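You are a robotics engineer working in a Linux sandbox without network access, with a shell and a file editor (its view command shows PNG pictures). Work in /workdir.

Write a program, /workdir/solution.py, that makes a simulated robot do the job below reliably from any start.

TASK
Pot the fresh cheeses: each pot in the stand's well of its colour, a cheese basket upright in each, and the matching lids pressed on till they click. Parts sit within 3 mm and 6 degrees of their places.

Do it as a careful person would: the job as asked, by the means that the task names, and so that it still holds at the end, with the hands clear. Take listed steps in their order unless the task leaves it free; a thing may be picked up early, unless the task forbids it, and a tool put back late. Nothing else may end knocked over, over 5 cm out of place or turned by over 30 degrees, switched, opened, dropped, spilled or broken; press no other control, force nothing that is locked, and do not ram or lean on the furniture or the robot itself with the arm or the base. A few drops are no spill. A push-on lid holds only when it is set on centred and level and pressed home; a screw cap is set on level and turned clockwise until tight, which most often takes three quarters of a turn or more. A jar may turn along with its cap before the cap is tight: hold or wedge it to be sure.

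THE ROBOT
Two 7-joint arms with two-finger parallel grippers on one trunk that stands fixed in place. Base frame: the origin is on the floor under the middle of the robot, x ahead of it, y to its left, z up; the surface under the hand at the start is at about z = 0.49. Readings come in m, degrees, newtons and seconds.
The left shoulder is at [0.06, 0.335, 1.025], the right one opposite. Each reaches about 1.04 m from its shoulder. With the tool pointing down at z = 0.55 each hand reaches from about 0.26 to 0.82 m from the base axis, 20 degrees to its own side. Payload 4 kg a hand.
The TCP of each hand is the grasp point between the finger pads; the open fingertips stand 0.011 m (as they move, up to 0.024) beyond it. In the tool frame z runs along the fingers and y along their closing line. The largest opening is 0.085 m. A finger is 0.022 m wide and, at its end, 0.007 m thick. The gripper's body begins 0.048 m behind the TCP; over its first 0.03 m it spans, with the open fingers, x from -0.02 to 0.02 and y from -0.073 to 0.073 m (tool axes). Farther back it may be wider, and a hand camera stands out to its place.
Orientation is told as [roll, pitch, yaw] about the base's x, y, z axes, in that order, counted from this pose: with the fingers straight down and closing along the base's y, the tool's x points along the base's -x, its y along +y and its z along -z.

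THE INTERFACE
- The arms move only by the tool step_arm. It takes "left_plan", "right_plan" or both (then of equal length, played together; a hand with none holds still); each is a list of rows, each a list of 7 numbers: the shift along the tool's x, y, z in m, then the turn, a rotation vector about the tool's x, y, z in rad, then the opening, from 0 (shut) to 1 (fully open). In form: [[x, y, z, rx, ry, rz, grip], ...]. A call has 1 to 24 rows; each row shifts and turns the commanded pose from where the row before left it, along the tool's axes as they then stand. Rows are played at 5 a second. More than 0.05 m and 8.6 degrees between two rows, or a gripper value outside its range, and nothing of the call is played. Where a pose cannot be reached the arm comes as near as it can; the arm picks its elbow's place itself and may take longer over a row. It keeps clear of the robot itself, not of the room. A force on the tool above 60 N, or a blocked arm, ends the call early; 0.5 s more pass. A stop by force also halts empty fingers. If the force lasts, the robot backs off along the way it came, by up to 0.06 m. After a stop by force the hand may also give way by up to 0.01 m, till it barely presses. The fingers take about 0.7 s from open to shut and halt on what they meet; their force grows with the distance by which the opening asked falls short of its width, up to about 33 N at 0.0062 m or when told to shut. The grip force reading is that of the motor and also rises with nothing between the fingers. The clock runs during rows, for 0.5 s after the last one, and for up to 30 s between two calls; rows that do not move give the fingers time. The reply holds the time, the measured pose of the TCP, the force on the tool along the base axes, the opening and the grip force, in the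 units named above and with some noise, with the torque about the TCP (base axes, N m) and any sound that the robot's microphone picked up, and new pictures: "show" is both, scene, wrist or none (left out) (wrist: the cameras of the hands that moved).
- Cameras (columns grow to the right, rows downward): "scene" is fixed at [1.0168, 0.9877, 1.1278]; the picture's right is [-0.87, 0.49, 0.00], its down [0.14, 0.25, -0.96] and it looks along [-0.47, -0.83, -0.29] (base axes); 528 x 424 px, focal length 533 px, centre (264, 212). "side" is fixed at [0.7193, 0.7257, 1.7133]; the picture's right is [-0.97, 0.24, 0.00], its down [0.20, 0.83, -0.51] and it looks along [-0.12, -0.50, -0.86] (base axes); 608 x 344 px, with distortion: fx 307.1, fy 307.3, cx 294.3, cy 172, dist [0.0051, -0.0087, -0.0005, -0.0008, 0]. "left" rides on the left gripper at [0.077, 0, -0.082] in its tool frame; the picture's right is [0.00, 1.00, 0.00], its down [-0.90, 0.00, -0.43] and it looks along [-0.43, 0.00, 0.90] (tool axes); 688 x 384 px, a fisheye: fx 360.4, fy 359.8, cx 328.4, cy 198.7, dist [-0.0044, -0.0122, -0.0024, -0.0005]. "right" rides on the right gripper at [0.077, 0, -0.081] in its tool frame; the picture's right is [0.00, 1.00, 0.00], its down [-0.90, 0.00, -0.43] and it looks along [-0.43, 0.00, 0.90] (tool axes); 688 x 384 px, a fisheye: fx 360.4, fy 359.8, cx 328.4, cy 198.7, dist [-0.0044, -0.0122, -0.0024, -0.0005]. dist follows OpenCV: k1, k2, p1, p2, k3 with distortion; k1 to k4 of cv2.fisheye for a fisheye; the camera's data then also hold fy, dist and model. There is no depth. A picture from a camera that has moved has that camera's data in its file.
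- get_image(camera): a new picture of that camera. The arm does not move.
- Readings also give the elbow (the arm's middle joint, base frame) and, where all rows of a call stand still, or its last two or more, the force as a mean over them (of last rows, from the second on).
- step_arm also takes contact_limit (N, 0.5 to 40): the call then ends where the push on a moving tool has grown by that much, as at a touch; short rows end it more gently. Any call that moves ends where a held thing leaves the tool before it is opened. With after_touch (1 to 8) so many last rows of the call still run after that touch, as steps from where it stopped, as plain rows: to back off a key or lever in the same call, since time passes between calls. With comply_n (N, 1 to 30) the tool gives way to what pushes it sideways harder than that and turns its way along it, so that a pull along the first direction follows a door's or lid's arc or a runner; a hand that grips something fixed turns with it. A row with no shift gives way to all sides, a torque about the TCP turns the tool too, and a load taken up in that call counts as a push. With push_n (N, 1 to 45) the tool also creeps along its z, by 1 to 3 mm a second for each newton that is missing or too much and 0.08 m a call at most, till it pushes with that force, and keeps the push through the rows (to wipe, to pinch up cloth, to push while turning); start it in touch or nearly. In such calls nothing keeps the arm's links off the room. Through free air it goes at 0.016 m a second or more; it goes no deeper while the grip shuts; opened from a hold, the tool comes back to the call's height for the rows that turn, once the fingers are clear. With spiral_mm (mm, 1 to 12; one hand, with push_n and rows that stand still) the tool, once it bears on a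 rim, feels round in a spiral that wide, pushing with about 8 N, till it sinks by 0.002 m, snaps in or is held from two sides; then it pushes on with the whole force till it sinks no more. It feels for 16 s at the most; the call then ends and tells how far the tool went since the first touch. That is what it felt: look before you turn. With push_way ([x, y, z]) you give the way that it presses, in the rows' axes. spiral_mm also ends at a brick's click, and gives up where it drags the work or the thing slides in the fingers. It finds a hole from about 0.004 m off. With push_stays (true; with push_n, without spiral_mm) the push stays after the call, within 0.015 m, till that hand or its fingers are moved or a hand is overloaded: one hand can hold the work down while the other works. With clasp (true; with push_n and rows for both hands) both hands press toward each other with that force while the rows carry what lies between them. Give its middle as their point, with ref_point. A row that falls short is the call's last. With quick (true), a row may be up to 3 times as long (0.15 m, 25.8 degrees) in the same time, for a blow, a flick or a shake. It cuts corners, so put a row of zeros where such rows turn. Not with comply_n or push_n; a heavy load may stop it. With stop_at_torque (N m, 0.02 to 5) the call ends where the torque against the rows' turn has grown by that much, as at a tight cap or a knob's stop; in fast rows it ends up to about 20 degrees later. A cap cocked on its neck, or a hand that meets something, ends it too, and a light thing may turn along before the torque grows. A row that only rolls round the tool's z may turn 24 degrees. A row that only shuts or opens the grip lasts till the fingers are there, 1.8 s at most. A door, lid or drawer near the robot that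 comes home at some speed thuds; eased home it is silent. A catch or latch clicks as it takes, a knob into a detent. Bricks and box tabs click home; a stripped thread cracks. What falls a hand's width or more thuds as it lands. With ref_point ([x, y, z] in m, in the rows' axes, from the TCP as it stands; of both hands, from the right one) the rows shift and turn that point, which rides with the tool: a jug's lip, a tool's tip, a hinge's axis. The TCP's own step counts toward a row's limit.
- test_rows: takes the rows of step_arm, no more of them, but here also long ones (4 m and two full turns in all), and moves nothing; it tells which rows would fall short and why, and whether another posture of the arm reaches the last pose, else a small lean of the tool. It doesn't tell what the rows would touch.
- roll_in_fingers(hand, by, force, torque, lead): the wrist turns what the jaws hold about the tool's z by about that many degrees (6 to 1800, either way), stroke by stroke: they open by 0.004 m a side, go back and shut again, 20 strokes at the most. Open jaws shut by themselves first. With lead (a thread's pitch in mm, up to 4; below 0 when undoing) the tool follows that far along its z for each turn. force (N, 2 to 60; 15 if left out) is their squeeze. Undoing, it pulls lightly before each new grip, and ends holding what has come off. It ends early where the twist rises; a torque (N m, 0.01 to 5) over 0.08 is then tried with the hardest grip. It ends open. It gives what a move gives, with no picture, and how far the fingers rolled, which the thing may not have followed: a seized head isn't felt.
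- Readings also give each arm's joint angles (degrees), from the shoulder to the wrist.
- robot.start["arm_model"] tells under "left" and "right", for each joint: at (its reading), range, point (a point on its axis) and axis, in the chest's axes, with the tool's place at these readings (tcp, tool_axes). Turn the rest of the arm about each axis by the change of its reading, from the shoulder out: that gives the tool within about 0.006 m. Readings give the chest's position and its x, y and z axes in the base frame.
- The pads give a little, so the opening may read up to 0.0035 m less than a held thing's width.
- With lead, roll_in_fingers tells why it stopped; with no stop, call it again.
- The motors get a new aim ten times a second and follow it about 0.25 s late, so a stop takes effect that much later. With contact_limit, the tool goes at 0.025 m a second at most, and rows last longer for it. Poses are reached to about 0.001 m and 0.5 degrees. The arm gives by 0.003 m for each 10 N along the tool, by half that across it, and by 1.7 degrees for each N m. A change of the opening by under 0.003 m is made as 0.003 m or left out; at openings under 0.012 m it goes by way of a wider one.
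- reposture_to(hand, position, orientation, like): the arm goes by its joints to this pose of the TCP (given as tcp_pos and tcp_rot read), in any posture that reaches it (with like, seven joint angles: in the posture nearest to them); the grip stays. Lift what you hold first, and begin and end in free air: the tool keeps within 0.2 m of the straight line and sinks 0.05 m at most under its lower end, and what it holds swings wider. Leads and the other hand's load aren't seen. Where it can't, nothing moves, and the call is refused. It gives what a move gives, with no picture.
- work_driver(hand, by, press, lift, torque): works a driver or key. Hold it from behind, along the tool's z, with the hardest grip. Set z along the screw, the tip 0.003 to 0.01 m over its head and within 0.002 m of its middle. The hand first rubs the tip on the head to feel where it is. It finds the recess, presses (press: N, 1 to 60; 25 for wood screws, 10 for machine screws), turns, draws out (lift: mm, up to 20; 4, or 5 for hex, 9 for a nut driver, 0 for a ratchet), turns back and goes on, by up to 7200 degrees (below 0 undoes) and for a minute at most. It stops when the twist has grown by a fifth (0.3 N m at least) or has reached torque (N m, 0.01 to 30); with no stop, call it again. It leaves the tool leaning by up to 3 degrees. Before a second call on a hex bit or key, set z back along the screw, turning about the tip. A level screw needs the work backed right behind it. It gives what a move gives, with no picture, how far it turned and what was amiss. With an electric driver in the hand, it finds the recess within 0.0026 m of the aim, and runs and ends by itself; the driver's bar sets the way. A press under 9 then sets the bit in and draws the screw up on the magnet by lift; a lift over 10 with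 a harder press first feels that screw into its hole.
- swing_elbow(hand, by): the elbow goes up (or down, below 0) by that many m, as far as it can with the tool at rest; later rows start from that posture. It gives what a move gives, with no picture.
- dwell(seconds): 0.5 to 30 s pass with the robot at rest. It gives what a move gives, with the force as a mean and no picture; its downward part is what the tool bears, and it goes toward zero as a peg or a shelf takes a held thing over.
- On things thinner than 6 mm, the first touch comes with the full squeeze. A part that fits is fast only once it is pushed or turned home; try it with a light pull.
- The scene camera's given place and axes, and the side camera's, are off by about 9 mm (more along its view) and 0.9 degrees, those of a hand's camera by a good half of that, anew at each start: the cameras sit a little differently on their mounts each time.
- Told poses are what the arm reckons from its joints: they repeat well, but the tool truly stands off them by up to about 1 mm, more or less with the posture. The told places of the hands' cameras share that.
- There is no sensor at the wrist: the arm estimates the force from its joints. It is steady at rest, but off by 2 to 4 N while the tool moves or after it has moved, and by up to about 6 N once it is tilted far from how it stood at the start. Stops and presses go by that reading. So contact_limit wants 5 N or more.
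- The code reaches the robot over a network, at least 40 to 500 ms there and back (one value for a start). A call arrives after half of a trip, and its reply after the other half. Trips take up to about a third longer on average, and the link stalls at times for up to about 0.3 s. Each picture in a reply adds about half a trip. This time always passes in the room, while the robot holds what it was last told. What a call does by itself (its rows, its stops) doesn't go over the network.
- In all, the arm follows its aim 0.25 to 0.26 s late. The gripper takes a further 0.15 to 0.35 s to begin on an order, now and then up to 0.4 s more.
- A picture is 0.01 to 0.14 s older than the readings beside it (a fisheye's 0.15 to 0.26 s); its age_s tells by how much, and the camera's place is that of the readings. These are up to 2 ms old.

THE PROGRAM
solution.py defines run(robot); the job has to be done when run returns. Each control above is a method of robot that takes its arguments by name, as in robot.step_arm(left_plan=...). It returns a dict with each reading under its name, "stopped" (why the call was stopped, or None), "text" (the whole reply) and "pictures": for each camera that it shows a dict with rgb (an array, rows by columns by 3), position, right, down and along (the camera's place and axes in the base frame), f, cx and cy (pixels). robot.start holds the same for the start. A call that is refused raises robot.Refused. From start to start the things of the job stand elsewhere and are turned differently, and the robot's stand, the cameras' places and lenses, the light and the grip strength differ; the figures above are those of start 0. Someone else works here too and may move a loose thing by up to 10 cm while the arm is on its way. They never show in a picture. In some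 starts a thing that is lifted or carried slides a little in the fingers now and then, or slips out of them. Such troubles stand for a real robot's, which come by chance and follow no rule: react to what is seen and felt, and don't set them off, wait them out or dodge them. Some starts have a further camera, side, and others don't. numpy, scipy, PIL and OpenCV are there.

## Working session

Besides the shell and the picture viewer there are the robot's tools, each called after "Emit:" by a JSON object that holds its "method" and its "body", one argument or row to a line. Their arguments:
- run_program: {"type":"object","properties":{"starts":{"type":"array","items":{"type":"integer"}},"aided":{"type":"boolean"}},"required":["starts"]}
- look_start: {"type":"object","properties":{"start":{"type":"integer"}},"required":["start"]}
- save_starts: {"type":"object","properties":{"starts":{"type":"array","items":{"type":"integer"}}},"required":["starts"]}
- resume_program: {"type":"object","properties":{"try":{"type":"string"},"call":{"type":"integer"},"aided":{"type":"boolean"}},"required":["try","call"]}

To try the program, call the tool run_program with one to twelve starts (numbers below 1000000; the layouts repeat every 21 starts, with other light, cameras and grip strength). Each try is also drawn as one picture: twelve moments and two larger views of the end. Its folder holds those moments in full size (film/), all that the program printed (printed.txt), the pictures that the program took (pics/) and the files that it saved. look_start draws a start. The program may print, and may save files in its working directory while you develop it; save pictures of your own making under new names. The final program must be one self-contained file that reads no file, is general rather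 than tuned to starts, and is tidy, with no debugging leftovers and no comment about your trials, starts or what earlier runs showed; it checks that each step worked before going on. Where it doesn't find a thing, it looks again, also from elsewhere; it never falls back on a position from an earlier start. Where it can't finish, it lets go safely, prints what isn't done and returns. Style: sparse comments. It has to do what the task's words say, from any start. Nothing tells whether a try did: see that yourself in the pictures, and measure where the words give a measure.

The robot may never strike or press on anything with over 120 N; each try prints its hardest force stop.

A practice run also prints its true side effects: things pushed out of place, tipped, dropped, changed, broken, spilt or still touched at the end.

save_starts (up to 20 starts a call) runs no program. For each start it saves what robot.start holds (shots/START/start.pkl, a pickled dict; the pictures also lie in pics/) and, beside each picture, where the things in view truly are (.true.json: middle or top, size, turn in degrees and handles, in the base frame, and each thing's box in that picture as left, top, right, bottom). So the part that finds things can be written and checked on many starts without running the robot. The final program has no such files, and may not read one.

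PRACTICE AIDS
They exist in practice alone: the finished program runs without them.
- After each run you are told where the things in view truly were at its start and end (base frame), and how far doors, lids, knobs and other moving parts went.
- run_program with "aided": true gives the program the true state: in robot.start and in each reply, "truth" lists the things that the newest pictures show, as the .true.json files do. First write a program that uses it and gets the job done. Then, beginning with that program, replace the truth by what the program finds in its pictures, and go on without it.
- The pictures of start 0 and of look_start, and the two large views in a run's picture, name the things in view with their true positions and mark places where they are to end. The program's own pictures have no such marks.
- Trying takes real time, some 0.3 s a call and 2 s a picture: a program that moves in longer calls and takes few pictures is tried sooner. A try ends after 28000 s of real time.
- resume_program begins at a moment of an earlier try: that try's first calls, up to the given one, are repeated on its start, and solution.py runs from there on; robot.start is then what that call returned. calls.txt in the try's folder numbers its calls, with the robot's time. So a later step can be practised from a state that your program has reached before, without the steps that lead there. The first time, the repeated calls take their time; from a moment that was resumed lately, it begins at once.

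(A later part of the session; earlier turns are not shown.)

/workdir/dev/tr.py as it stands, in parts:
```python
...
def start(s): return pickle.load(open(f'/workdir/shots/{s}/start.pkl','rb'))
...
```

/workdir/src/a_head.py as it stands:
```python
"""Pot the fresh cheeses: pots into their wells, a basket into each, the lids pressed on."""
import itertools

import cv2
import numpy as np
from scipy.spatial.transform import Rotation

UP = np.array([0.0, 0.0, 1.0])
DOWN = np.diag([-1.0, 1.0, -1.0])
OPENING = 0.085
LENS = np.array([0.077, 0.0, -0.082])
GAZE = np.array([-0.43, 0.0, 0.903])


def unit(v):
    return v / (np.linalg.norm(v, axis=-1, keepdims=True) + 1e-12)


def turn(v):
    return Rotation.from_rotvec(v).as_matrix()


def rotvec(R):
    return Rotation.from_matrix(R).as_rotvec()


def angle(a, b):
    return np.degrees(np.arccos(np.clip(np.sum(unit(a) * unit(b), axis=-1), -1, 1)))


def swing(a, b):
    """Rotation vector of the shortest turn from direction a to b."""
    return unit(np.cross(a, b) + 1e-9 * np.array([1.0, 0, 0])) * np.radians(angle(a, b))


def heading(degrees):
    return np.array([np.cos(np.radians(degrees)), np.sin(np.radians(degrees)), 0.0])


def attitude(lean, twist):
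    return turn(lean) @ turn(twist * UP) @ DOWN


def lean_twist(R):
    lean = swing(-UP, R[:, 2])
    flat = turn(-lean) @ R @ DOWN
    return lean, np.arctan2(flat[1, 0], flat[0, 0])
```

```bash
cd /workdir; cat > dev/rec.py <<'E'
import pickle,time,numpy as np
class Rec:
    """Development recorder: logs calls and replies."""
    def __init__(s,robot):
        s._r=robot; s.start=robot.start; s.Refused=robot.Refused; s.log=[('start',{},robot.start)]; s.t0=time.time()
    def __getattr__(s,n):
        f=getattr(s._r,n)
        def g(**k):
            r=f(**k); s.log.append((n,k,r)); return r
        return g
    def save(s): pickle.dump(s.log,open('log.pkl','wb')); print('real',round(time.time()-s.t0),'cpu',round(time.process_time()))
E
cat > dev/arm0.py <<'E'
class Arm:
    def __init__(self, robot, side):
        self.robot, self.side, self.reply = robot, side, robot.start
        model = robot.start["arm_model"][side]
        chest, axes = np.array(robot.start["chest position"]), np.array(robot.start["chest axes"])
        self.shoulder, elbow, wrist, tcp = (chest + np.array(p) @ axes for p in (*model["point"][1::2], model["tcp"]))
        self.links = [np.linalg.norm(a - b) for a, b in ((elbow, self.shoulder), (wrist, elbow), (tcp, wrist))]
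        R = (np.array(model["tool_axes"]) @ axes).T
        self.sense = -np.sign(np.dot(model["axis"][6], model["tool_axes"][2]))
        self.zero = 0.0
        self.zero = model["at"][6] - self.roll(wrist - elbow, R)
        self.aim = self.pose(); self.width = OPENING
    def read(self, name): return self.reply[f"{self.side}_{name}"]
    def pose(self):
        return np.array(self.read("tcp_pos")), Rotation.from_euler("xyz", self.read("tcp_rot"), degrees=True).as_matrix() @ DOWN
    def roll(self, forearm, R):
        n = np.cross(forearm, R[..., 2])
        a = np.degrees(np.arctan2(np.sum(n * R[..., 1], -1), np.sum(n * R[..., 0], -1)))
        return (self.zero + self.sense * a + 180) % 360 - 180
    def posture(self, p, R):
        upper, fore, hand = self.links
        span = p - hand * R[..., 2] - self.shoulder
        d = np.linalg.norm(span, axis=-1, keepdims=True); u = span / d
        along = (upper ** 2 - fore ** 2 + d ** 2) / (2 * d)
        forearm = span - along * u - np.sqrt(np.maximum(upper ** 2 - along ** 2, 0)) * unit(UP - u * u[..., 2:])
        return d[..., 0], angle(forearm, R[..., 2]), self.roll(forearm, R)
    def strain(self, p, R):
        d, pitch, roll = self.posture(p, R); full = self.links[0] + self.links[1]
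        over = np.stack([(d - full + 0.045) / 0.035, (0.42 - d) / 0.08, (pitch - 95) / 15, (35 - pitch) / 18, (np.abs(roll) - 100) / 50])
        return np.where(over.max(0) > 1, np.inf, (np.maximum(over, 0) ** 2).sum(0))
    def route(self, p, R):
        p0, R0 = self.aim
        (l0, t0), (l1, t1) = lean_twist(R0), lean_twist(R)
        best = None
        for wind in (-1, 0, 1):
            end = t1 + 2 * np.pi * wind
            n = int(np.ceil(max(abs(end - t0), np.linalg.norm(l1 - l0), 1e-3) / 0.7))
            way = [(p0 + (p - p0) * s, attitude(l0 + (l1 - l0) * s, t0 + (end - t0) * s)) for s in np.linspace(0, 1, n + 1)]
            roll = np.unwrap([self.posture(*w)[2] for w in way], period=360)
            last = abs(roll[-1] - roll[0] + self.read("joint angles")[6])
            if best is None or last < best[0]: best = last, way[1:]
        return best[1]
    def rows(self, way, pace=0.04):
        rows, (p0, R0) = [], self.aim
        for p, R in way:
            v = rotvec(R0.T @ R)
            n = int(np.ceil(max(np.linalg.norm(p - p0) / pace, np.linalg.norm(v) / 0.145, 1e-3)))
            rows += [[*(R0 @ turn(v * i / n)).T @ (p - p0) / n, *v / n, self.width / OPENING] for i in range(n)]
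            p0, R0 = p, R
        return [[float(x) for x in r] for r in rows]
    def follow(self, way, pace=0.04, **k):
        rows = self.rows(way + way[-1:], pace)
        for i in range(0, len(rows), 24):
            self.reply = self.robot.step_arm(**{self.side + "_plan": rows[i:i + 24]}, **k)
            if self.reply["stopped"]:
                print('STOP', self.reply['stopped']); self.aim = self.pose(); return
        self.aim = way[-1]
        q, Q = self.pose()
        print(self.side, self.reply['time_s'], 'err', np.round((q - self.aim[0]) * 1e3, 1), round(np.degrees(np.linalg.norm(rotvec(Q.T @ self.aim[1]))), 2), self.read('joint angles'), 'model', np.round(self.posture(*self.aim), 2), self.read('elbow'), [x for x in self.reply['text'].split('\n') if not x.startswith(('left_','right_','chest','time_s','left joints','right joints'))])
    def go(self, p, R): self.follow(self.route(np.array(p), R))
    def viewpoint(self, target, distance, facing, slant=0.0):
        out = unit((target - self.shoulder) * [1, 1, 0]); best = (np.inf,)
        for extra in (0, 10, 20, 30, 40):
            for twist in facing + np.arange(-90, 91, 15):
                gaze = unit(-UP + np.tan(np.radians(extra)) * out + np.tan(np.radians(slant)) * heading(twist))
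                R = turn(swing(-UP, gaze)) @ attitude(np.zeros(3), np.radians(twist)) @ turn(swing(GAZE, UP))
                p = target - distance * gaze - R @ LENS
                cost = self.strain(p, R) + extra / 15 + abs(twist - facing) / 45
                if cost < best[0]: best = cost, p, R
        return best[1:]
E
cat src/a_head.py dev/arm0.py dev/rec.py > solution.py; cat >> solution.py <<'E'
def run(robot):
    robot=Rec(robot)
    T={t['name']:t for t in robot.start['truth']}
    c=np.array(T['black work board']['centre']); c[2]=0.784
    arms={s:Arm(robot,s) for s in('left','right')}
    for side,sg in(('right',-1),('left',1)):
        a=arms[side]; a.reply=robot.log[-1][2] if robot.log[-1][0]!='get_image' else arms['right'].reply
        if side=='right':
            arms['left'].go([0.42,0.42,1.08],attitude(np.zeros(3),0.7))
        mid=c+[0,0.0 if sg>0 else -0.17,0]
        plan=[(mid,0.27,sg*50,20),(mid,0.25,sg*110,0),(mid,0.29,180,22)]
        plan+=[(c+[dx,sg*dy,0],0.36,180,0) for dx,dy in((0.13,0.12),(0.13,0.36),(-0.11,0.36),(-0.11,0.12))]
        for t,d,f,sl in plan:
            a.go(*a.viewpoint(t,d,f,sl)); robot.get_image(camera=side)
        if side=='right': a.go([0.42,-0.35,1.05],attitude(np.zeros(3),-2.5))
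    robot.save()
E
```

```text
(no output)
```

Emit:
{"method": "run_program", "body": {
  "starts": [100,101,102,103,104,105,108,109,110,111,115,116],
  "aided": true
}}

```text
start 100: the program ran to its end; ended at 40 s after 30 calls; force stops 0; side effects: none; picture: runs/005_start100/film.png
truly, at the start (base frame, m): pot stand middle [0.61, 0.18, 0.798], turned -90.0 degrees; red cheese pot middle [0.545, 0.335, 0.809], turned -90.0 degrees; cheese basket middle [0.666, 0.503, 0.813], turned 146.0 degrees; blue cheese pot middle [0.552, -0.234, 0.795], turned -85.0 degrees; cheese basket middle [0.471, -0.185, 0.813], turned -166.0 degrees; green cheese pot middle [0.66, 0.025, 0.809], turned -90.0 degrees; cheese basket middle [0.741, -0.173, 0.813], turned -6.0 degrees; yellow cheese pot middle [0.66, 0.335, 0.809], turned -90.0 degrees; cheese basket middle [0.65, 0.408, 0.813], turned 5.0 degrees; red pot lid middle [0.734, -0.084, 0.795], turned 24.0 degrees; blue pot lid middle [0.748, 0.48, 0.795], turned -104.0 degrees; green pot lid middle [0.508, 0.424, 0.795], turned 39.0 degrees; yellow pot lid middle [0.523, -0.064, 0.795], turned -160.0 degrees; black work board middle [0.6, 0.18, 0.777], turned -90.0 degrees
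truly, at the end (base frame, m): pot stand middle [0.61, 0.18, 0.798], turned -90.0 degrees; red cheese pot middle [0.545, 0.335, 0.809], turned -90.0 degrees; cheese basket middle [0.666, 0.503, 0.813], turned 146.0 degrees; blue cheese pot middle [0.552, -0.234, 0.795], turned -85.0 degrees; cheese basket middle [0.471, -0.185, 0.813], turned -166.0 degrees; green cheese pot middle [0.66, 0.025, 0.809], turned -90.0 degrees; cheese basket middle [0.741, -0.173, 0.813], turned -6.0 degrees; yellow cheese pot middle [0.66, 0.335, 0.809], turned -90.0 degrees; cheese basket middle [0.65, 0.408, 0.813], turned 5.0 degrees; red pot lid middle [0.734, -0.084, 0.795], turned 24.0 degrees; blue pot lid middle [0.748, 0.48, 0.795], turned -104.0 degrees; green pot lid middle [0.508, 0.424, 0.795], turned 39.0 degrees; yellow pot lid middle [0.523, -0.064, 0.795], turned -160.0 degrees; black work board middle [0.6, 0.18, 0.777], turned -90.0 degrees
left 2.4 err [-0.6  0.2  0.3] 0.1 [-20.5, 8.5, -7.4, 90.9, 1.2, 80.6, 152.8] model [  0.52  80.5  154.37] [0.1161, 0.357, 1.4409] []
right 5.4 err [-0.3  0.6 -0.3] 0.24 [20.3, 55.2, -36.2, 43.9, 23.6, 87.1, 85.9] model [ 0.68 85.61 99.69] [0.3839, -0.2172, 1.2679] []
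right 8.0 err [-0.6 -0.7  0.1] 0.2 [1.6, 40.1, -32.9, 84.1, 4.1, 42.2, 42.9] model [ 0.55 45.7  66.61] [0.3278, -0.3288, 1.3492] []
right 11.0 err [-0.1 -0.  -0.4] 0.27 [30.6, 53.8, -2.0, 35.9, 3.3, 87.4, -32.0] model [  0.7   88.48 -30.45] [0.3551, -0.162, 1.273] []
right 12.6 err [-0.4  0.8  0.1] 0.24 [39.0, 50.2, 4.4, 35.5, 12.0, 74.1, -38.2] model [  0.7   75.09 -38.25] [0.315, -0.13, 1.2938] []
right 14.9 err [ 0.5  0.2 -0.1] 0.12 [17.1, 31.2, 1.1, 71.2, 7.8, 53.3, -19.6] model [  0.6   53.65 -19.68] [0.2699, -0.271, 1.3849] []
right 17.1 err [-0.  -0.1 -0.3] 0.04 [29.4, 2.1, -0.1, 112.1, 17.5, 44.6, -39.7] model [  0.42  44.9  -39.54] [0.0759, -0.327, 1.445] []
right 19.3 err [-0.8  0.8  0.5] 0.12 [51.2, 24.3, -7.3, 83.0, 27.9, 61.6, -68.5] model [  0.56  60.57 -64.65] [0.1719, -0.1992, 1.4089] []
right 22.5 err [-0.1  0.   0.1] 0.23 [-2.2, 7.7, 1.6, 97.5, -0.4, 74.8, 40.6] model [ 0.49 74.91 40.31] [0.1158, -0.3379, 1.4419] []
left 25.3 err [ 0.  -0.3 -0.2] 0.2 [8.5, 39.8, -12.4, 68.4, 2.9, 74.8, 110.9] model [  0.61  74.65 117.17] [0.3263, 0.2959, 1.349] []
left 28.1 err [0.  0.7 0.7] 0.22 [-6.7, 32.4, -8.6, 91.7, -25.5, 50.1, 85.1] model [ 0.52 51.23 90.32] [0.2821, 0.3612, 1.3809] []
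left 31.1 err [ 0.3 -0.4 -0.3] 0.12 [25.6, 41.0, 22.3, 63.3, -14.4, 74.9, -5.6] model [  0.63  73.73 -14.6 ] [0.3131, 0.215, 1.341] []
left 32.9 err [0.3 0.2 0.2] 0.2 [16.6, 28.9, 22.5, 76.9, -14.5, 51.0, 7.5] model [ 0.58 50.02 -3.87] [0.2581, 0.2771, 1.3919] []
left 35.2 err [ 0.2  0.5 -0.4] 0.2 [-13.2, 34.5, 18.5, 66.9, -25.5, 58.8, 35.9] model [ 0.62 55.98 27.8 ] [0.292, 0.3898, 1.3709] []
left 37.5 err [-0.1  0.2  0. ] 0.24 [-22.5, 6.4, 18.5, 107.6, -24.8, 49.1, 54.2] model [ 0.44 47.61 50.93] [0.1029, 0.354, 1.4431] []
left 39.8 err [ 0.4 -0.2  0. ] 0.11 [-0.4, -2.9, -6.2, 117.1, 3.3, 40.5, -7.8] model [ 0.39 40.69 -9.54] [0.0379, 0.335, 1.445] []
real 55 cpu 1

start 101: the program ran to its end; ended at 53 s after 30 calls; force stops 0; side effects: none; picture: runs/005_start101/film.png
truly, at the start (base frame, m): pot stand middle [0.66, 0.13, 0.798], turned -90.0 degrees; red cheese pot middle [0.501, 0.235, 0.809], turned -155.0 degrees; cheese basket middle [0.6, 0.355, 0.813], turned 124.0 degrees; blue cheese pot middle [0.581, -0.025, 0.809], turned 159.0 degrees; cheese basket middle [0.616, -0.124, 0.813], turned 8.0 degrees; green cheese pot middle [0.773, -0.027, 0.809], turned -107.0 degrees; cheese basket middle [0.737, -0.125, 0.813], turned 41.0 degrees; yellow cheese pot middle [0.714, 0.343, 0.809], turned -152.0 degrees; cheese basket middle [0.859, 0.362, 0.792], turned 89.0 degrees; red pot lid middle [0.716, -0.262, 0.792], turned 28.0 degrees; blue pot lid middle [0.701, 0.492, 0.795], turned 85.0 degrees; green pot lid middle [0.795, 0.467, 0.795], turned 45.0 degrees; yellow pot lid middle [0.534, -0.184, 0.795], turned -79.0 degrees; black work board middle [0.65, 0.13, 0.777], turned -90.0 degrees
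truly, at the end (base frame, m): pot stand middle [0.66, 0.13, 0.798], turned -90.0 degrees; red cheese pot middle [0.501, 0.235, 0.809], turned -155.0 degrees; cheese basket middle [0.6, 0.355, 0.813], turned 124.0 degrees; blue cheese pot middle [0.581, -0.025, 0.809], turned 159.0 degrees; cheese basket middle [0.616, -0.124, 0.813], turned 8.0 degrees; green cheese pot middle [0.773, -0.027, 0.809], turned -107.0 degrees; cheese basket middle [0.737, -0.125, 0.813], turned 41.0 degrees; yellow cheese pot middle [0.714, 0.343, 0.809], turned -152.0 degrees; cheese basket middle [0.859, 0.362, 0.792], turned 89.0 degrees; red pot lid middle [0.716, -0.262, 0.792], turned 28.0 degrees; blue pot lid middle [0.701, 0.492, 0.795], turned 85.0 degrees; green pot lid middle [0.795, 0.467, 0.795], turned 45.0 degrees; yellow pot lid middle [0.534, -0.184, 0.795], turned -79.0 degrees; black work board middle [0.65, 0.13, 0.777], turned -90.0 degrees
left 2.5 err [ 0.2  0.9 -0.1] 0.24 [-24.0, 8.8, -11.3, 90.8, 1.5, 80.5, 152.4] model [  0.52  80.49 154.37] [0.1149, 0.3609, 1.441] []
right 5.8 err [ 0.1 -0.1 -0.1] 0.23 [13.5, 61.8, -52.0, 35.0, 38.5, 94.4, 89.3] model [  0.7   90.94 105.14] [0.42, -0.2511, 1.2279] []
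right 9.2 err [ 0.5 -0.5  0.5] 0.21 [-11.4, 50.0, -51.7, 75.9, 23.9, 50.5, 35.7] model [ 0.58 51.84 71.31] [0.371, -0.401, 1.299] []
right 13.1 err [0.3 0.7 0.1] 0.34 [15.8, 44.5, -21.3, 58.3, 18.4, 67.2, -36.1] model [  0.65  67.05 -25.79] [0.344, -0.2561, 1.3271] []
right 15.7 err [ 0.9  0.5 -0.3] 0.34 [21.5, 51.1, -22.6, 36.6, 26.5, 70.5, -21.3] model [  0.7   69.39 -13.02] [0.3649, -0.216, 1.2909] []
right 18.9 err [ 0.5 -0.   0.3] 0.26 [-0.4, 38.3, -21.9, 61.6, 23.0, 58.2, -22.1] model [  0.64  57.08 -11.51] [0.3189, -0.3381, 1.3559] []
right 22.2 err [ 0.9 -0.4 -0.2] 0.11 [-4.5, 6.8, -24.2, 107.6, 15.9, 42.9, -28.4] model [  0.44  42.44 -24.03] [0.1068, -0.3399, 1.443] []
right 25.3 err [ 0.7  0.5 -0.2] 0.18 [29.3, 25.4, -27.2, 84.3, 36.2, 61.1, -67.2] model [  0.55  56.69 -56.12] [0.2181, -0.2481, 1.406] []
right 29.2 err [ 0.2 -0.1  0.2] 0.33 [-29.8, 10.0, -31.2, 96.3, 5.2, 75.3, 34.1] model [ 0.49 74.93 40.29] [0.118, -0.37, 1.44] []
left 32.5 err [0.  0.5 0.3] 0.27 [12.3, 49.3, -14.8, 50.1, 5.8, 83.3, 106.8] model [  0.67  83.42 113.17] [0.372, 0.2679, 1.3009] []
left 35.9 err [0.2 0.8 0.7] 0.3 [-2.3, 38.6, -11.4, 80.3, -20.2, 51.8, 75.0] model [ 0.56 53.6  81.86] [0.3211, 0.346, 1.3539] []
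left 39.7 err [-0.5  0.2  0.9] 0.14 [24.0, 50.7, 17.6, 42.9, -12.8, 84.2, -12.1] model [  0.69  84.04 -17.57] [0.3609, 0.202, 1.29] []
left 42.4 err [-0.1  0.8  1.2] 0.11 [18.5, 36.5, 20.9, 63.4, -12.4, 56.6, 0.1] model [ 0.63 55.96 -9.3 ] [0.3011, 0.2559, 1.3621] []
left 45.6 err [-0.6  1.3  0.3] 0.23 [-9.9, 38.7, 14.2, 58.6, -19.8, 60.2, 25.4] model [ 0.64 58.56 19.5 ] [0.3193, 0.3811, 1.352] []
left 48.6 err [-0.1  0.1 -0.1] 0.26 [-16.4, 8.3, 12.7, 105.4, -19.6, 45.3, 39.8] model [ 0.45 44.57 36.74] [0.118, 0.353, 1.4412] []
left 51.6 err [-0.  -0.2  0.6] 0.11 [12.7, 4.8, -1.5, 109.1, 9.2, 41.5, -19.8] model [  0.44  41.77 -20.01] [0.0951, 0.3281, 1.4441] []
real 57 cpu 1

start 102: the program ran to its end; ended at 51 s after 30 calls; force stops 0; side effects: none; picture: runs/005_start102/film.png
truly, at the start (base frame, m): pot stand middle [0.66, 0.13, 0.798], turned -90.0 degrees; red cheese pot middle [0.458, 0.25, 0.797], turned 71.0 degrees; cheese basket middle [0.636, 0.379, 0.813], turned 179.0 degrees; blue cheese pot middle [0.595, -0.025, 0.809], turned -90.0 degrees; cheese basket middle [0.596, -0.314, 0.792], turned 1.0 degrees; green cheese pot middle [0.819, -0.02, 0.803], turned -19.0 degrees; cheese basket middle [0.703, -0.174, 0.813], turned 162.0 degrees; yellow cheese pot middle [0.71, 0.285, 0.809], turned -90.0 degrees; cheese basket middle [0.78, 0.349, 0.813], turned 98.0 degrees; red pot lid middle [0.789, -0.13, 0.795], turned -5.0 degrees; blue pot lid middle [0.532, 0.364, 0.795], turned -162.0 degrees; green pot lid middle [0.756, 0.487, 0.795], turned 58.0 degrees; yellow pot lid middle [0.57, -0.18, 0.795], turned -1.0 degrees; black work board middle [0.65, 0.13, 0.777], turned -90.0 degrees
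truly, at the end (base frame, m): pot stand middle [0.66, 0.13, 0.798], turned -90.0 degrees; red cheese pot middle [0.458, 0.25, 0.797], turned 71.0 degrees; cheese basket middle [0.636, 0.379, 0.813], turned 179.0 degrees; blue cheese pot middle [0.595, -0.025, 0.809], turned -90.0 degrees; cheese basket middle [0.596, -0.314, 0.792], turned 1.0 degrees; green cheese pot middle [0.819, -0.02, 0.803], turned -19.0 degrees; cheese basket middle [0.703, -0.174, 0.813], turned 162.0 degrees; yellow cheese pot middle [0.71, 0.285, 0.809], turned -90.0 degrees; cheese basket middle [0.78, 0.349, 0.813], turned 98.0 degrees; red pot lid middle [0.789, -0.13, 0.795], turned -5.0 degrees; blue pot lid middle [0.532, 0.364, 0.795], turned -162.0 degrees; green pot lid middle [0.756, 0.487, 0.795], turned 58.0 degrees; yellow pot lid middle [0.57, -0.18, 0.795], turned -1.0 degrees; black work board middle [0.65, 0.13, 0.777], turned -90.0 degrees
left 2.5 err [-1.4  0.7  0.3] 0.28 [-21.6, 8.6, -8.2, 90.9, 1.0, 80.7, 153.2] model [  0.52  80.5  154.33] [0.116, 0.3583, 1.441] []
right 5.4 err [-0.2 -0.1  0.2] 0.34 [15.7, 59.6, -40.7, 35.1, 29.0, 92.7, 92.1] model [  0.7   90.71 105.09] [0.4091, -0.2391, 1.241] []
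right 8.8 err [ 0.4 -0.4  0.5] 0.31 [-6.7, 46.1, -40.2, 76.2, 11.4, 48.5, 44.3] model [ 0.58 51.66 71.31] [0.3571, -0.3722, 1.3199] []
right 12.5 err [-0.4  0.1 -0.1] 0.13 [21.0, 43.2, -9.2, 58.5, 8.6, 66.3, -30.7] model [  0.65  66.93 -25.86] [0.3301, -0.232, 1.332] []
right 15.3 err [0.1 0.4 0.4] 0.18 [25.1, 49.6, -9.4, 37.6, 14.4, 68.7, -17.1] model [  0.7   69.23 -13.12] [0.352, -0.199, 1.2981] []
right 18.3 err [-0.1 -0.4  0.4] 0.39 [5.4, 36.9, -9.3, 62.0, 12.3, 56.7, -16.2] model [  0.64  56.95 -11.61] [0.3111, -0.3118, 1.3619] []
right 21.4 err [-0.1 -0.2  0.1] 0.12 [8.2, 5.9, -10.1, 108.0, 12.7, 42.5, -25.7] model [  0.44  42.45 -24.28] [0.103, -0.3291, 1.4431] []
right 24.4 err [ 0.5 -0.1  0.1] 0.2 [37.6, 23.7, -14.1, 84.5, 29.2, 58.6, -62.2] model [  0.55  56.75 -56.29] [0.196, -0.2319, 1.4111] []
right 28.1 err [-0.7  0.2  0.3] 0.23 [-12.3, 8.3, -10.3, 96.9, 1.4, 75.1, 38.5] model [ 0.49 74.9  40.21] [0.1171, -0.3478, 1.441] []
left 31.4 err [ 0.   0.6 -0.4] 0.33 [13.3, 48.9, -12.5, 50.5, 4.4, 82.8, 107.6] model [  0.67  83.49 113.15] [0.3691, 0.2619, 1.303] []
left 34.7 err [0.2 1.2 0.8] 0.36 [-1.0, 38.2, -9.2, 80.8, -22.0, 51.6, 76.4] model [ 0.56 53.62 81.82] [0.3187, 0.3402, 1.3562] []
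left 38.4 err [-0.   0.9  0.3] 0.24 [24.5, 50.9, 19.5, 43.0, -14.3, 84.3, -11.6] model [  0.69  84.12 -17.58] [0.36, 0.1991, 1.2891] []
left 41.0 err [-0.4  1.2  0.6] 0.12 [19.2, 36.6, 22.5, 63.5, -14.0, 56.8, 1.4] model [ 0.63 56.01 -9.31] [0.3009, 0.252, 1.361] []
left 44.0 err [-0.6  1.3  0.3] 0.18 [-9.1, 38.9, 15.9, 58.4, -21.0, 60.7, 26.2] model [ 0.64 58.59 19.47] [0.3209, 0.3778, 1.3511] []
left 46.9 err [-0.6  0.9  0.6] 0.11 [-13.0, 8.3, 16.7, 105.3, -20.5, 45.9, 40.9] model [ 0.45 44.57 36.67] [0.12, 0.3501, 1.441] []
left 49.8 err [ 0.4 -0.5  0.3] 0.19 [16.1, 4.8, 2.1, 109.0, 8.7, 41.7, -19.1] model [  0.44  41.79 -20.03] [0.0958, 0.325, 1.444] []
real 55 cpu 1

start 103: the program ran to its end; ended at 44 s after 30 calls; force stops 0; side effects: none; picture: runs/005_start103/film.png
truly, at the start (base frame, m): pot stand middle [0.66, 0.28, 0.798], turned -90.0 degrees; red cheese pot middle [0.518, 0.481, 0.809], turned 111.0 degrees; cheese basket middle [0.655, 0.537, 0.813], turned 33.0 degrees; blue cheese pot middle [0.595, 0.125, 0.809], turned -90.0 degrees; cheese basket middle [0.643, 0.047, 0.813], turned 67.0 degrees; green cheese pot middle [0.732, 0.127, 0.809], turned -34.0 degrees; cheese basket middle [0.862, -0.029, 0.792], turned -92.0 degrees; yellow cheese pot middle [0.674, 0.427, 0.809], turned -88.0 degrees; cheese basket middle [0.746, 0.475, 0.813], turned 168.0 degrees; red pot lid middle [0.687, -0.092, 0.795], turned -177.0 degrees; blue pot lid middle [0.793, 0.632, 0.795], turned 136.0 degrees; green pot lid middle [0.552, 0.592, 0.795], turned -18.0 degrees; yellow pot lid middle [0.595, -0.112, 0.792], turned 116.0 degrees; black work board middle [0.65, 0.28, 0.777], turned -90.0 degrees
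truly, at the end (base frame, m): pot stand middle [0.66, 0.28, 0.798], turned -90.0 degrees; red cheese pot middle [0.518, 0.481, 0.809], turned 111.0 degrees; cheese basket middle [0.655, 0.537, 0.813], turned 33.0 degrees; blue cheese pot middle [0.595, 0.125, 0.809], turned -90.0 degrees; cheese basket middle [0.643, 0.047, 0.813], turned 67.0 degrees; green cheese pot middle [0.732, 0.127, 0.809], turned -34.0 degrees; cheese basket middle [0.862, -0.029, 0.792], turned -92.0 degrees; yellow cheese pot middle [0.674, 0.427, 0.809], turned -88.0 degrees; cheese basket middle [0.746, 0.475, 0.813], turned 168.0 degrees; red pot lid middle [0.687, -0.092, 0.795], turned -177.0 degrees; blue pot lid middle [0.793, 0.632, 0.795], turned 136.0 degrees; green pot lid middle [0.552, 0.592, 0.795], turned -18.0 degrees; yellow pot lid middle [0.595, -0.112, 0.792], turned 116.0 degrees; black work board middle [0.65, 0.28, 0.777], turned -90.0 degrees
left 1.9 err [0.1 0.2 0.3] 0.24 [-24.5, 8.9, -12.1, 90.6, 1.9, 80.8, 151.9] model [  0.52  80.52 154.33] [0.1159, 0.362, 1.441] []
right 4.6 err [-0.2  0.8 -0.5] 0.2 [31.8, 56.2, -14.8, 36.8, 7.2, 78.8, 92.1] model [ 0.7  79.16 97.59] [0.3591, -0.1511, 1.2602] []
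right 7.5 err [0.  0.1 0.4] 0.17 [22.9, 47.5, -10.8, 62.6, -10.9, 51.3, 46.5] model [ 0.63 52.83 52.89] [0.347, -0.215, 1.3101] []
right 10.9 err [-1.   0.6 -0.4] 0.1 [38.7, 57.9, 14.2, 28.2, -11.2, 82.5, -33.3] model [  0.72  83.1  -36.18] [0.342, -0.1109, 1.2471] []
right 12.8 err [-0.4  0.9  0.4] 0.22 [49.0, 53.1, 22.8, 36.9, -1.6, 61.9, -40.5] model [  0.7   63.75 -47.64] [0.2861, -0.0791, 1.2752] []
right 15.3 err [ 0.3  0.5 -0.1] 0.31 [31.8, 44.4, 19.8, 48.5, -5.9, 64.6, -18.6] model [  0.67  65.27 -26.35] [0.3149, -0.179, 1.324] []
right 17.8 err [0.1 0.1 0.5] 0.3 [57.5, 15.1, 24.5, 97.4, 10.7, 48.0, -40.2] model [  0.5   50.29 -48.9 ] [0.1248, -0.239, 1.4301] []
right 20.5 err [-1.   0.8 -0.7] 0.37 [67.4, 40.3, 22.3, 57.0, 5.9, 68.9, -53.0] model [  0.65  71.79 -61.32] [0.171, -0.0789, 1.3439] []
right 24.6 err [ 0.7 -0.7  0. ] 0.28 [20.8, 7.9, 28.4, 98.1, -4.1, 74.9, 45.1] model [ 0.49 74.81 40.28] [0.119, -0.314, 1.4411] []
left 27.3 err [-0.1 -0.5  0.5] 0.23 [-1.6, 44.5, -13.3, 59.2, 4.7, 80.1, 121.0] model [  0.64  79.88 127.26] [0.3538, 0.3442, 1.326] []
left 30.2 err [0.2 0.3 0.7] 0.27 [-16.6, 39.6, -9.1, 78.0, -22.2, 60.1, 90.4] model [ 0.57 61.34 95.92] [0.315, 0.4119, 1.3498] []
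left 33.6 err [0.1 0.2 0.4] 0.11 [12.2, 45.6, 18.7, 53.5, -13.5, 79.2, 2.8] model [ 0.66 78.37 -4.03] [0.356, 0.2711, 1.3181] []
left 35.8 err [0.1 0.2 1.1] 0.17 [1.7, 36.1, 18.2, 63.7, -18.3, 57.0, 17.5] model [ 0.63 55.67  9.2 ] [0.31, 0.328, 1.3642] []
left 38.3 err [-0.6  0.8 -0.1] 0.17 [-25.7, 49.3, 12.9, 37.9, -24.5, 72.3, 35.5] model [ 0.7  70.61 31.94] [0.346, 0.4742, 1.2981] []
left 40.9 err [0.2 0.3 0.1] 0.24 [-36.5, 19.9, 12.0, 89.9, -27.8, 55.5, 60.1] model [ 0.53 53.68 55.87] [0.1729, 0.4202, 1.42] []
left 43.3 err [-0.2 -0.2  0.3] 0.26 [-9.0, 4.3, 4.2, 109.8, -9.1, 41.2, 18.7] model [ 0.43 41.22 17.51] [0.091, 0.3397, 1.444] []
real 57 cpu 1

start 104: the program ran to its end; ended at 41 s after 30 calls; force stops 0; side effects: none; picture: runs/005_start104/film.png
truly, at the start (base frame, m): pot stand middle [0.61, 0.28, 0.798], turned -90.0 degrees; red cheese pot middle [0.473, 0.331, 0.809], turned 173.0 degrees; cheese basket middle [0.511, 0.531, 0.813], turned 107.0 degrees; blue cheese pot middle [0.545, 0.125, 0.809], turned -90.0 degrees; cheese basket middle [0.569, 0.035, 0.813], turned 20.0 degrees; green cheese pot middle [0.69, 0.134, 0.809], turned -99.0 degrees; cheese basket middle [0.725, 0.045, 0.813], turned 19.0 degrees; yellow cheese pot middle [0.796, 0.232, 0.797], turned 72.0 degrees; cheese basket middle [0.7, 0.53, 0.813], turned -55.0 degrees; red pot lid middle [0.744, -0.092, 0.791], turned -137.0 degrees; blue pot lid middle [0.643, 0.638, 0.795], turned 15.0 degrees; green pot lid middle [0.54, 0.608, 0.795], turned 180.0 degrees; yellow pot lid middle [0.552, -0.122, 0.789], turned 141.0 degrees; black work board middle [0.6, 0.28, 0.777], turned -90.0 degrees
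truly, at the end (base frame, m): pot stand middle [0.61, 0.28, 0.798], turned -90.0 degrees; red cheese pot middle [0.473, 0.331, 0.809], turned 173.0 degrees; cheese basket middle [0.511, 0.531, 0.813], turned 107.0 degrees; blue cheese pot middle [0.545, 0.125, 0.809], turned -90.0 degrees; cheese basket middle [0.569, 0.035, 0.813], turned 20.0 degrees; green cheese pot middle [0.69, 0.134, 0.809], turned -99.0 degrees; cheese basket middle [0.725, 0.045, 0.813], turned 19.0 degrees; yellow cheese pot middle [0.796, 0.232, 0.797], turned 72.0 degrees; cheese basket middle [0.7, 0.53, 0.813], turned -55.0 degrees; red pot lid middle [0.744, -0.092, 0.791], turned -137.0 degrees; blue pot lid middle [0.643, 0.638, 0.795], turned 15.0 degrees; green pot lid middle [0.54, 0.608, 0.795], turned 180.0 degrees; yellow pot lid middle [0.552, -0.122, 0.789], turned 141.0 degrees; black work board middle [0.6, 0.28, 0.777], turned -90.0 degrees
left 1.8 err [0.  0.7 0.4] 0.2 [105.4, -33.1, 83.8, 92.7, 33.1, 91.0, 117.8] model [  0.52  80.44 155.54] [0.13, 0.5442, 1.381] []
right 4.3 err [-0.   0.4 -0.5] 0.19 [31.6, 49.0, -17.3, 52.2, 8.3, 70.8, 88.0] model [ 0.66 70.75 96.08] [0.3328, -0.169, 1.302] []
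right 7.1 err [0.1 0.1 0.4] 0.12 [24.1, 41.8, -11.5, 74.2, -11.3, 45.0, 45.2] model [ 0.59 46.45 53.01] [0.3168, -0.2209, 1.3391] []
right 10.2 err [-0.3  1.1 -0.2] 0.15 [44.4, 49.4, 17.8, 46.7, -12.9, 73.3, -33.0] model [  0.68  73.05 -38.95] [0.2929, -0.11, 1.2971] []
right 12.1 err [0.  1.1 0.1] 0.1 [56.0, 46.7, 27.1, 51.3, -2.3, 55.6, -42.3] model [  0.67  57.9  -53.83] [0.237, -0.0778, 1.3111] []
right 14.6 err [-0.2  0.2  0.5] 0.21 [37.9, 37.4, 23.6, 62.4, -5.6, 58.8, -20.1] model [  0.63  59.32 -30.27] [0.2669, -0.1771, 1.358] []
right 16.9 err [-0.5  0.8  0.1] 0.11 [66.8, 10.3, 27.7, 103.6, 15.4, 48.6, -48.8] model [  0.47  50.61 -55.19] [0.096, -0.26, 1.438] []
right 19.1 err [-0.5  0.5 -0.8] 0.34 [73.6, 36.7, 23.7, 63.8, 7.6, 67.6, -58.3] model [  0.63  70.45 -66.88] [0.137, -0.088, 1.3602] []
right 22.9 err [-0.6  1.1  0.7] 0.31 [25.0, 7.8, 32.6, 98.3, -4.3, 75.0, 45.5] model [ 0.49 74.82 40.29] [0.1181, -0.3099, 1.441] []
left 25.2 err [ 0.2 -0.3 -0.3] 0.19 [151.5, -51.9, 111.6, 75.0, 41.8, 83.4, 94.5] model [  0.59  72.89 127.96] [0.354, 0.4741, 1.289] []
left 28.0 err [0.  0.2 0.5] 0.2 [129.9, -48.9, 114.9, 91.0, 24.1, 55.0, 56.6] model [  0.52  57.43 100.75] [0.2718, 0.5609, 1.3059] []
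left 31.1 err [0.5 0.2 0.5] 0.14 [163.0, -42.4, 139.5, 68.6, 27.9, 74.7, -21.4] model [ 0.61 70.7  -3.99] [0.333, 0.396, 1.338] []
left 33.0 err [0.5 0.4 0.4] 0.22 [144.4, -34.2, 135.2, 76.4, 28.5, 53.8, -10.4] model [ 0.58 50.28 11.49] [0.2589, 0.4519, 1.3749] []
left 35.5 err [ 0.8  0.5 -0.1] 0.11 [127.1, -47.5, 130.9, 54.5, 26.7, 65.4, 16.6] model [ 0.66 63.92 37.13] [0.2579, 0.565, 1.3132] []
left 37.9 err [ 0.5 -0.1 -0.5] 0.14 [82.3, -26.3, 114.0, 97.2, 10.6, 50.8, 33.4] model [ 0.5  54.43 63.12] [0.0499, 0.5109, 1.405] []
left 40.4 err [0.4 0.5 0.1] 0.11 [51.4, -7.4, 61.2, 117.6, 2.8, 40.8, 9.4] model [ 0.4  41.64 22.99] [0.0361, 0.374, 1.4433] []
real 58 cpu 1

start 105: the program ran to its end; ended at 43 s after 30 calls; force stops 0; side effects: none; picture: runs/005_start105/film.png
truly, at the start (base frame, m): pot stand middle [0.61, 0.18, 0.798], turned -90.0 degrees; red cheese pot middle [0.457, 0.245, 0.809], turned 94.0 degrees; cheese basket middle [0.562, 0.424, 0.813], turned -109.0 degrees; blue cheese pot middle [0.545, 0.025, 0.809], turned -90.0 degrees; cheese basket middle [0.558, -0.065, 0.813], turned 93.0 degrees; green cheese pot middle [0.66, 0.025, 0.809], turned -90.0 degrees; cheese basket middle [0.74, -0.178, 0.813], turned 95.0 degrees; yellow cheese pot middle [0.794, 0.322, 0.798], turned 87.0 degrees; cheese basket middle [0.636, 0.357, 0.813], turned -80.0 degrees; red pot lid middle [0.694, -0.071, 0.795], turned 131.0 degrees; blue pot lid middle [0.729, 0.569, 0.791], turned 140.0 degrees; green pot lid middle [0.451, 0.421, 0.795], turned -30.0 degrees; yellow pot lid middle [0.533, -0.188, 0.795], turned 20.0 degrees; black work board middle [0.6, 0.18, 0.777], turned -90.0 degrees
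truly, at the end (base frame, m): pot stand middle [0.61, 0.18, 0.798], turned -90.0 degrees; red cheese pot middle [0.457, 0.245, 0.809], turned 94.0 degrees; cheese basket middle [0.562, 0.424, 0.813], turned -109.0 degrees; blue cheese pot middle [0.545, 0.025, 0.809], turned -90.0 degrees; cheese basket middle [0.558, -0.065, 0.813], turned 93.0 degrees; green cheese pot middle [0.66, 0.025, 0.809], turned -90.0 degrees; cheese basket middle [0.74, -0.178, 0.813], turned 95.0 degrees; yellow cheese pot middle [0.794, 0.322, 0.798], turned 87.0 degrees; cheese basket middle [0.636, 0.357, 0.813], turned -80.0 degrees; red pot lid middle [0.694, -0.071, 0.795], turned 131.0 degrees; blue pot lid middle [0.729, 0.569, 0.791], turned 140.0 degrees; green pot lid middle [0.451, 0.421, 0.795], turned -30.0 degrees; yellow pot lid middle [0.533, -0.188, 0.795], turned 20.0 degrees; black work board middle [0.6, 0.18, 0.777], turned -90.0 degrees
left 2.4 err [-0.6  0.7  0.3] 0.22 [-24.1, 8.7, -11.3, 90.9, 1.5, 80.5, 152.5] model [  0.52  80.51 154.32] [0.1149, 0.361, 1.4411] []
right 5.0 err [-0.5  0.2 -0.6] 0.19 [21.2, 54.0, -31.8, 44.8, 19.7, 85.8, 87.5] model [ 0.68 85.45 99.65] [0.378, -0.2139, 1.2749] []
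right 7.8 err [-0.3 -0.6  0. ] 0.12 [3.8, 39.2, -28.7, 84.0, -0.6, 42.2, 46.4] model [ 0.55 45.59 66.6 ] [0.3229, -0.319, 1.353] []
right 10.9 err [-0.2  0.7 -0.7] 0.28 [31.8, 53.8, 2.0, 35.9, 0.0, 87.4, -30.4] model [  0.7   88.29 -30.51] [0.351, -0.1561, 1.2732] []
right 13.3 err [-0.1 -0.7 -1.2] 0.17 [40.1, 49.7, 8.4, 37.0, 8.5, 72.7, -36.8] model [  0.7   74.95 -38.36] [0.309, -0.1269, 1.296] []
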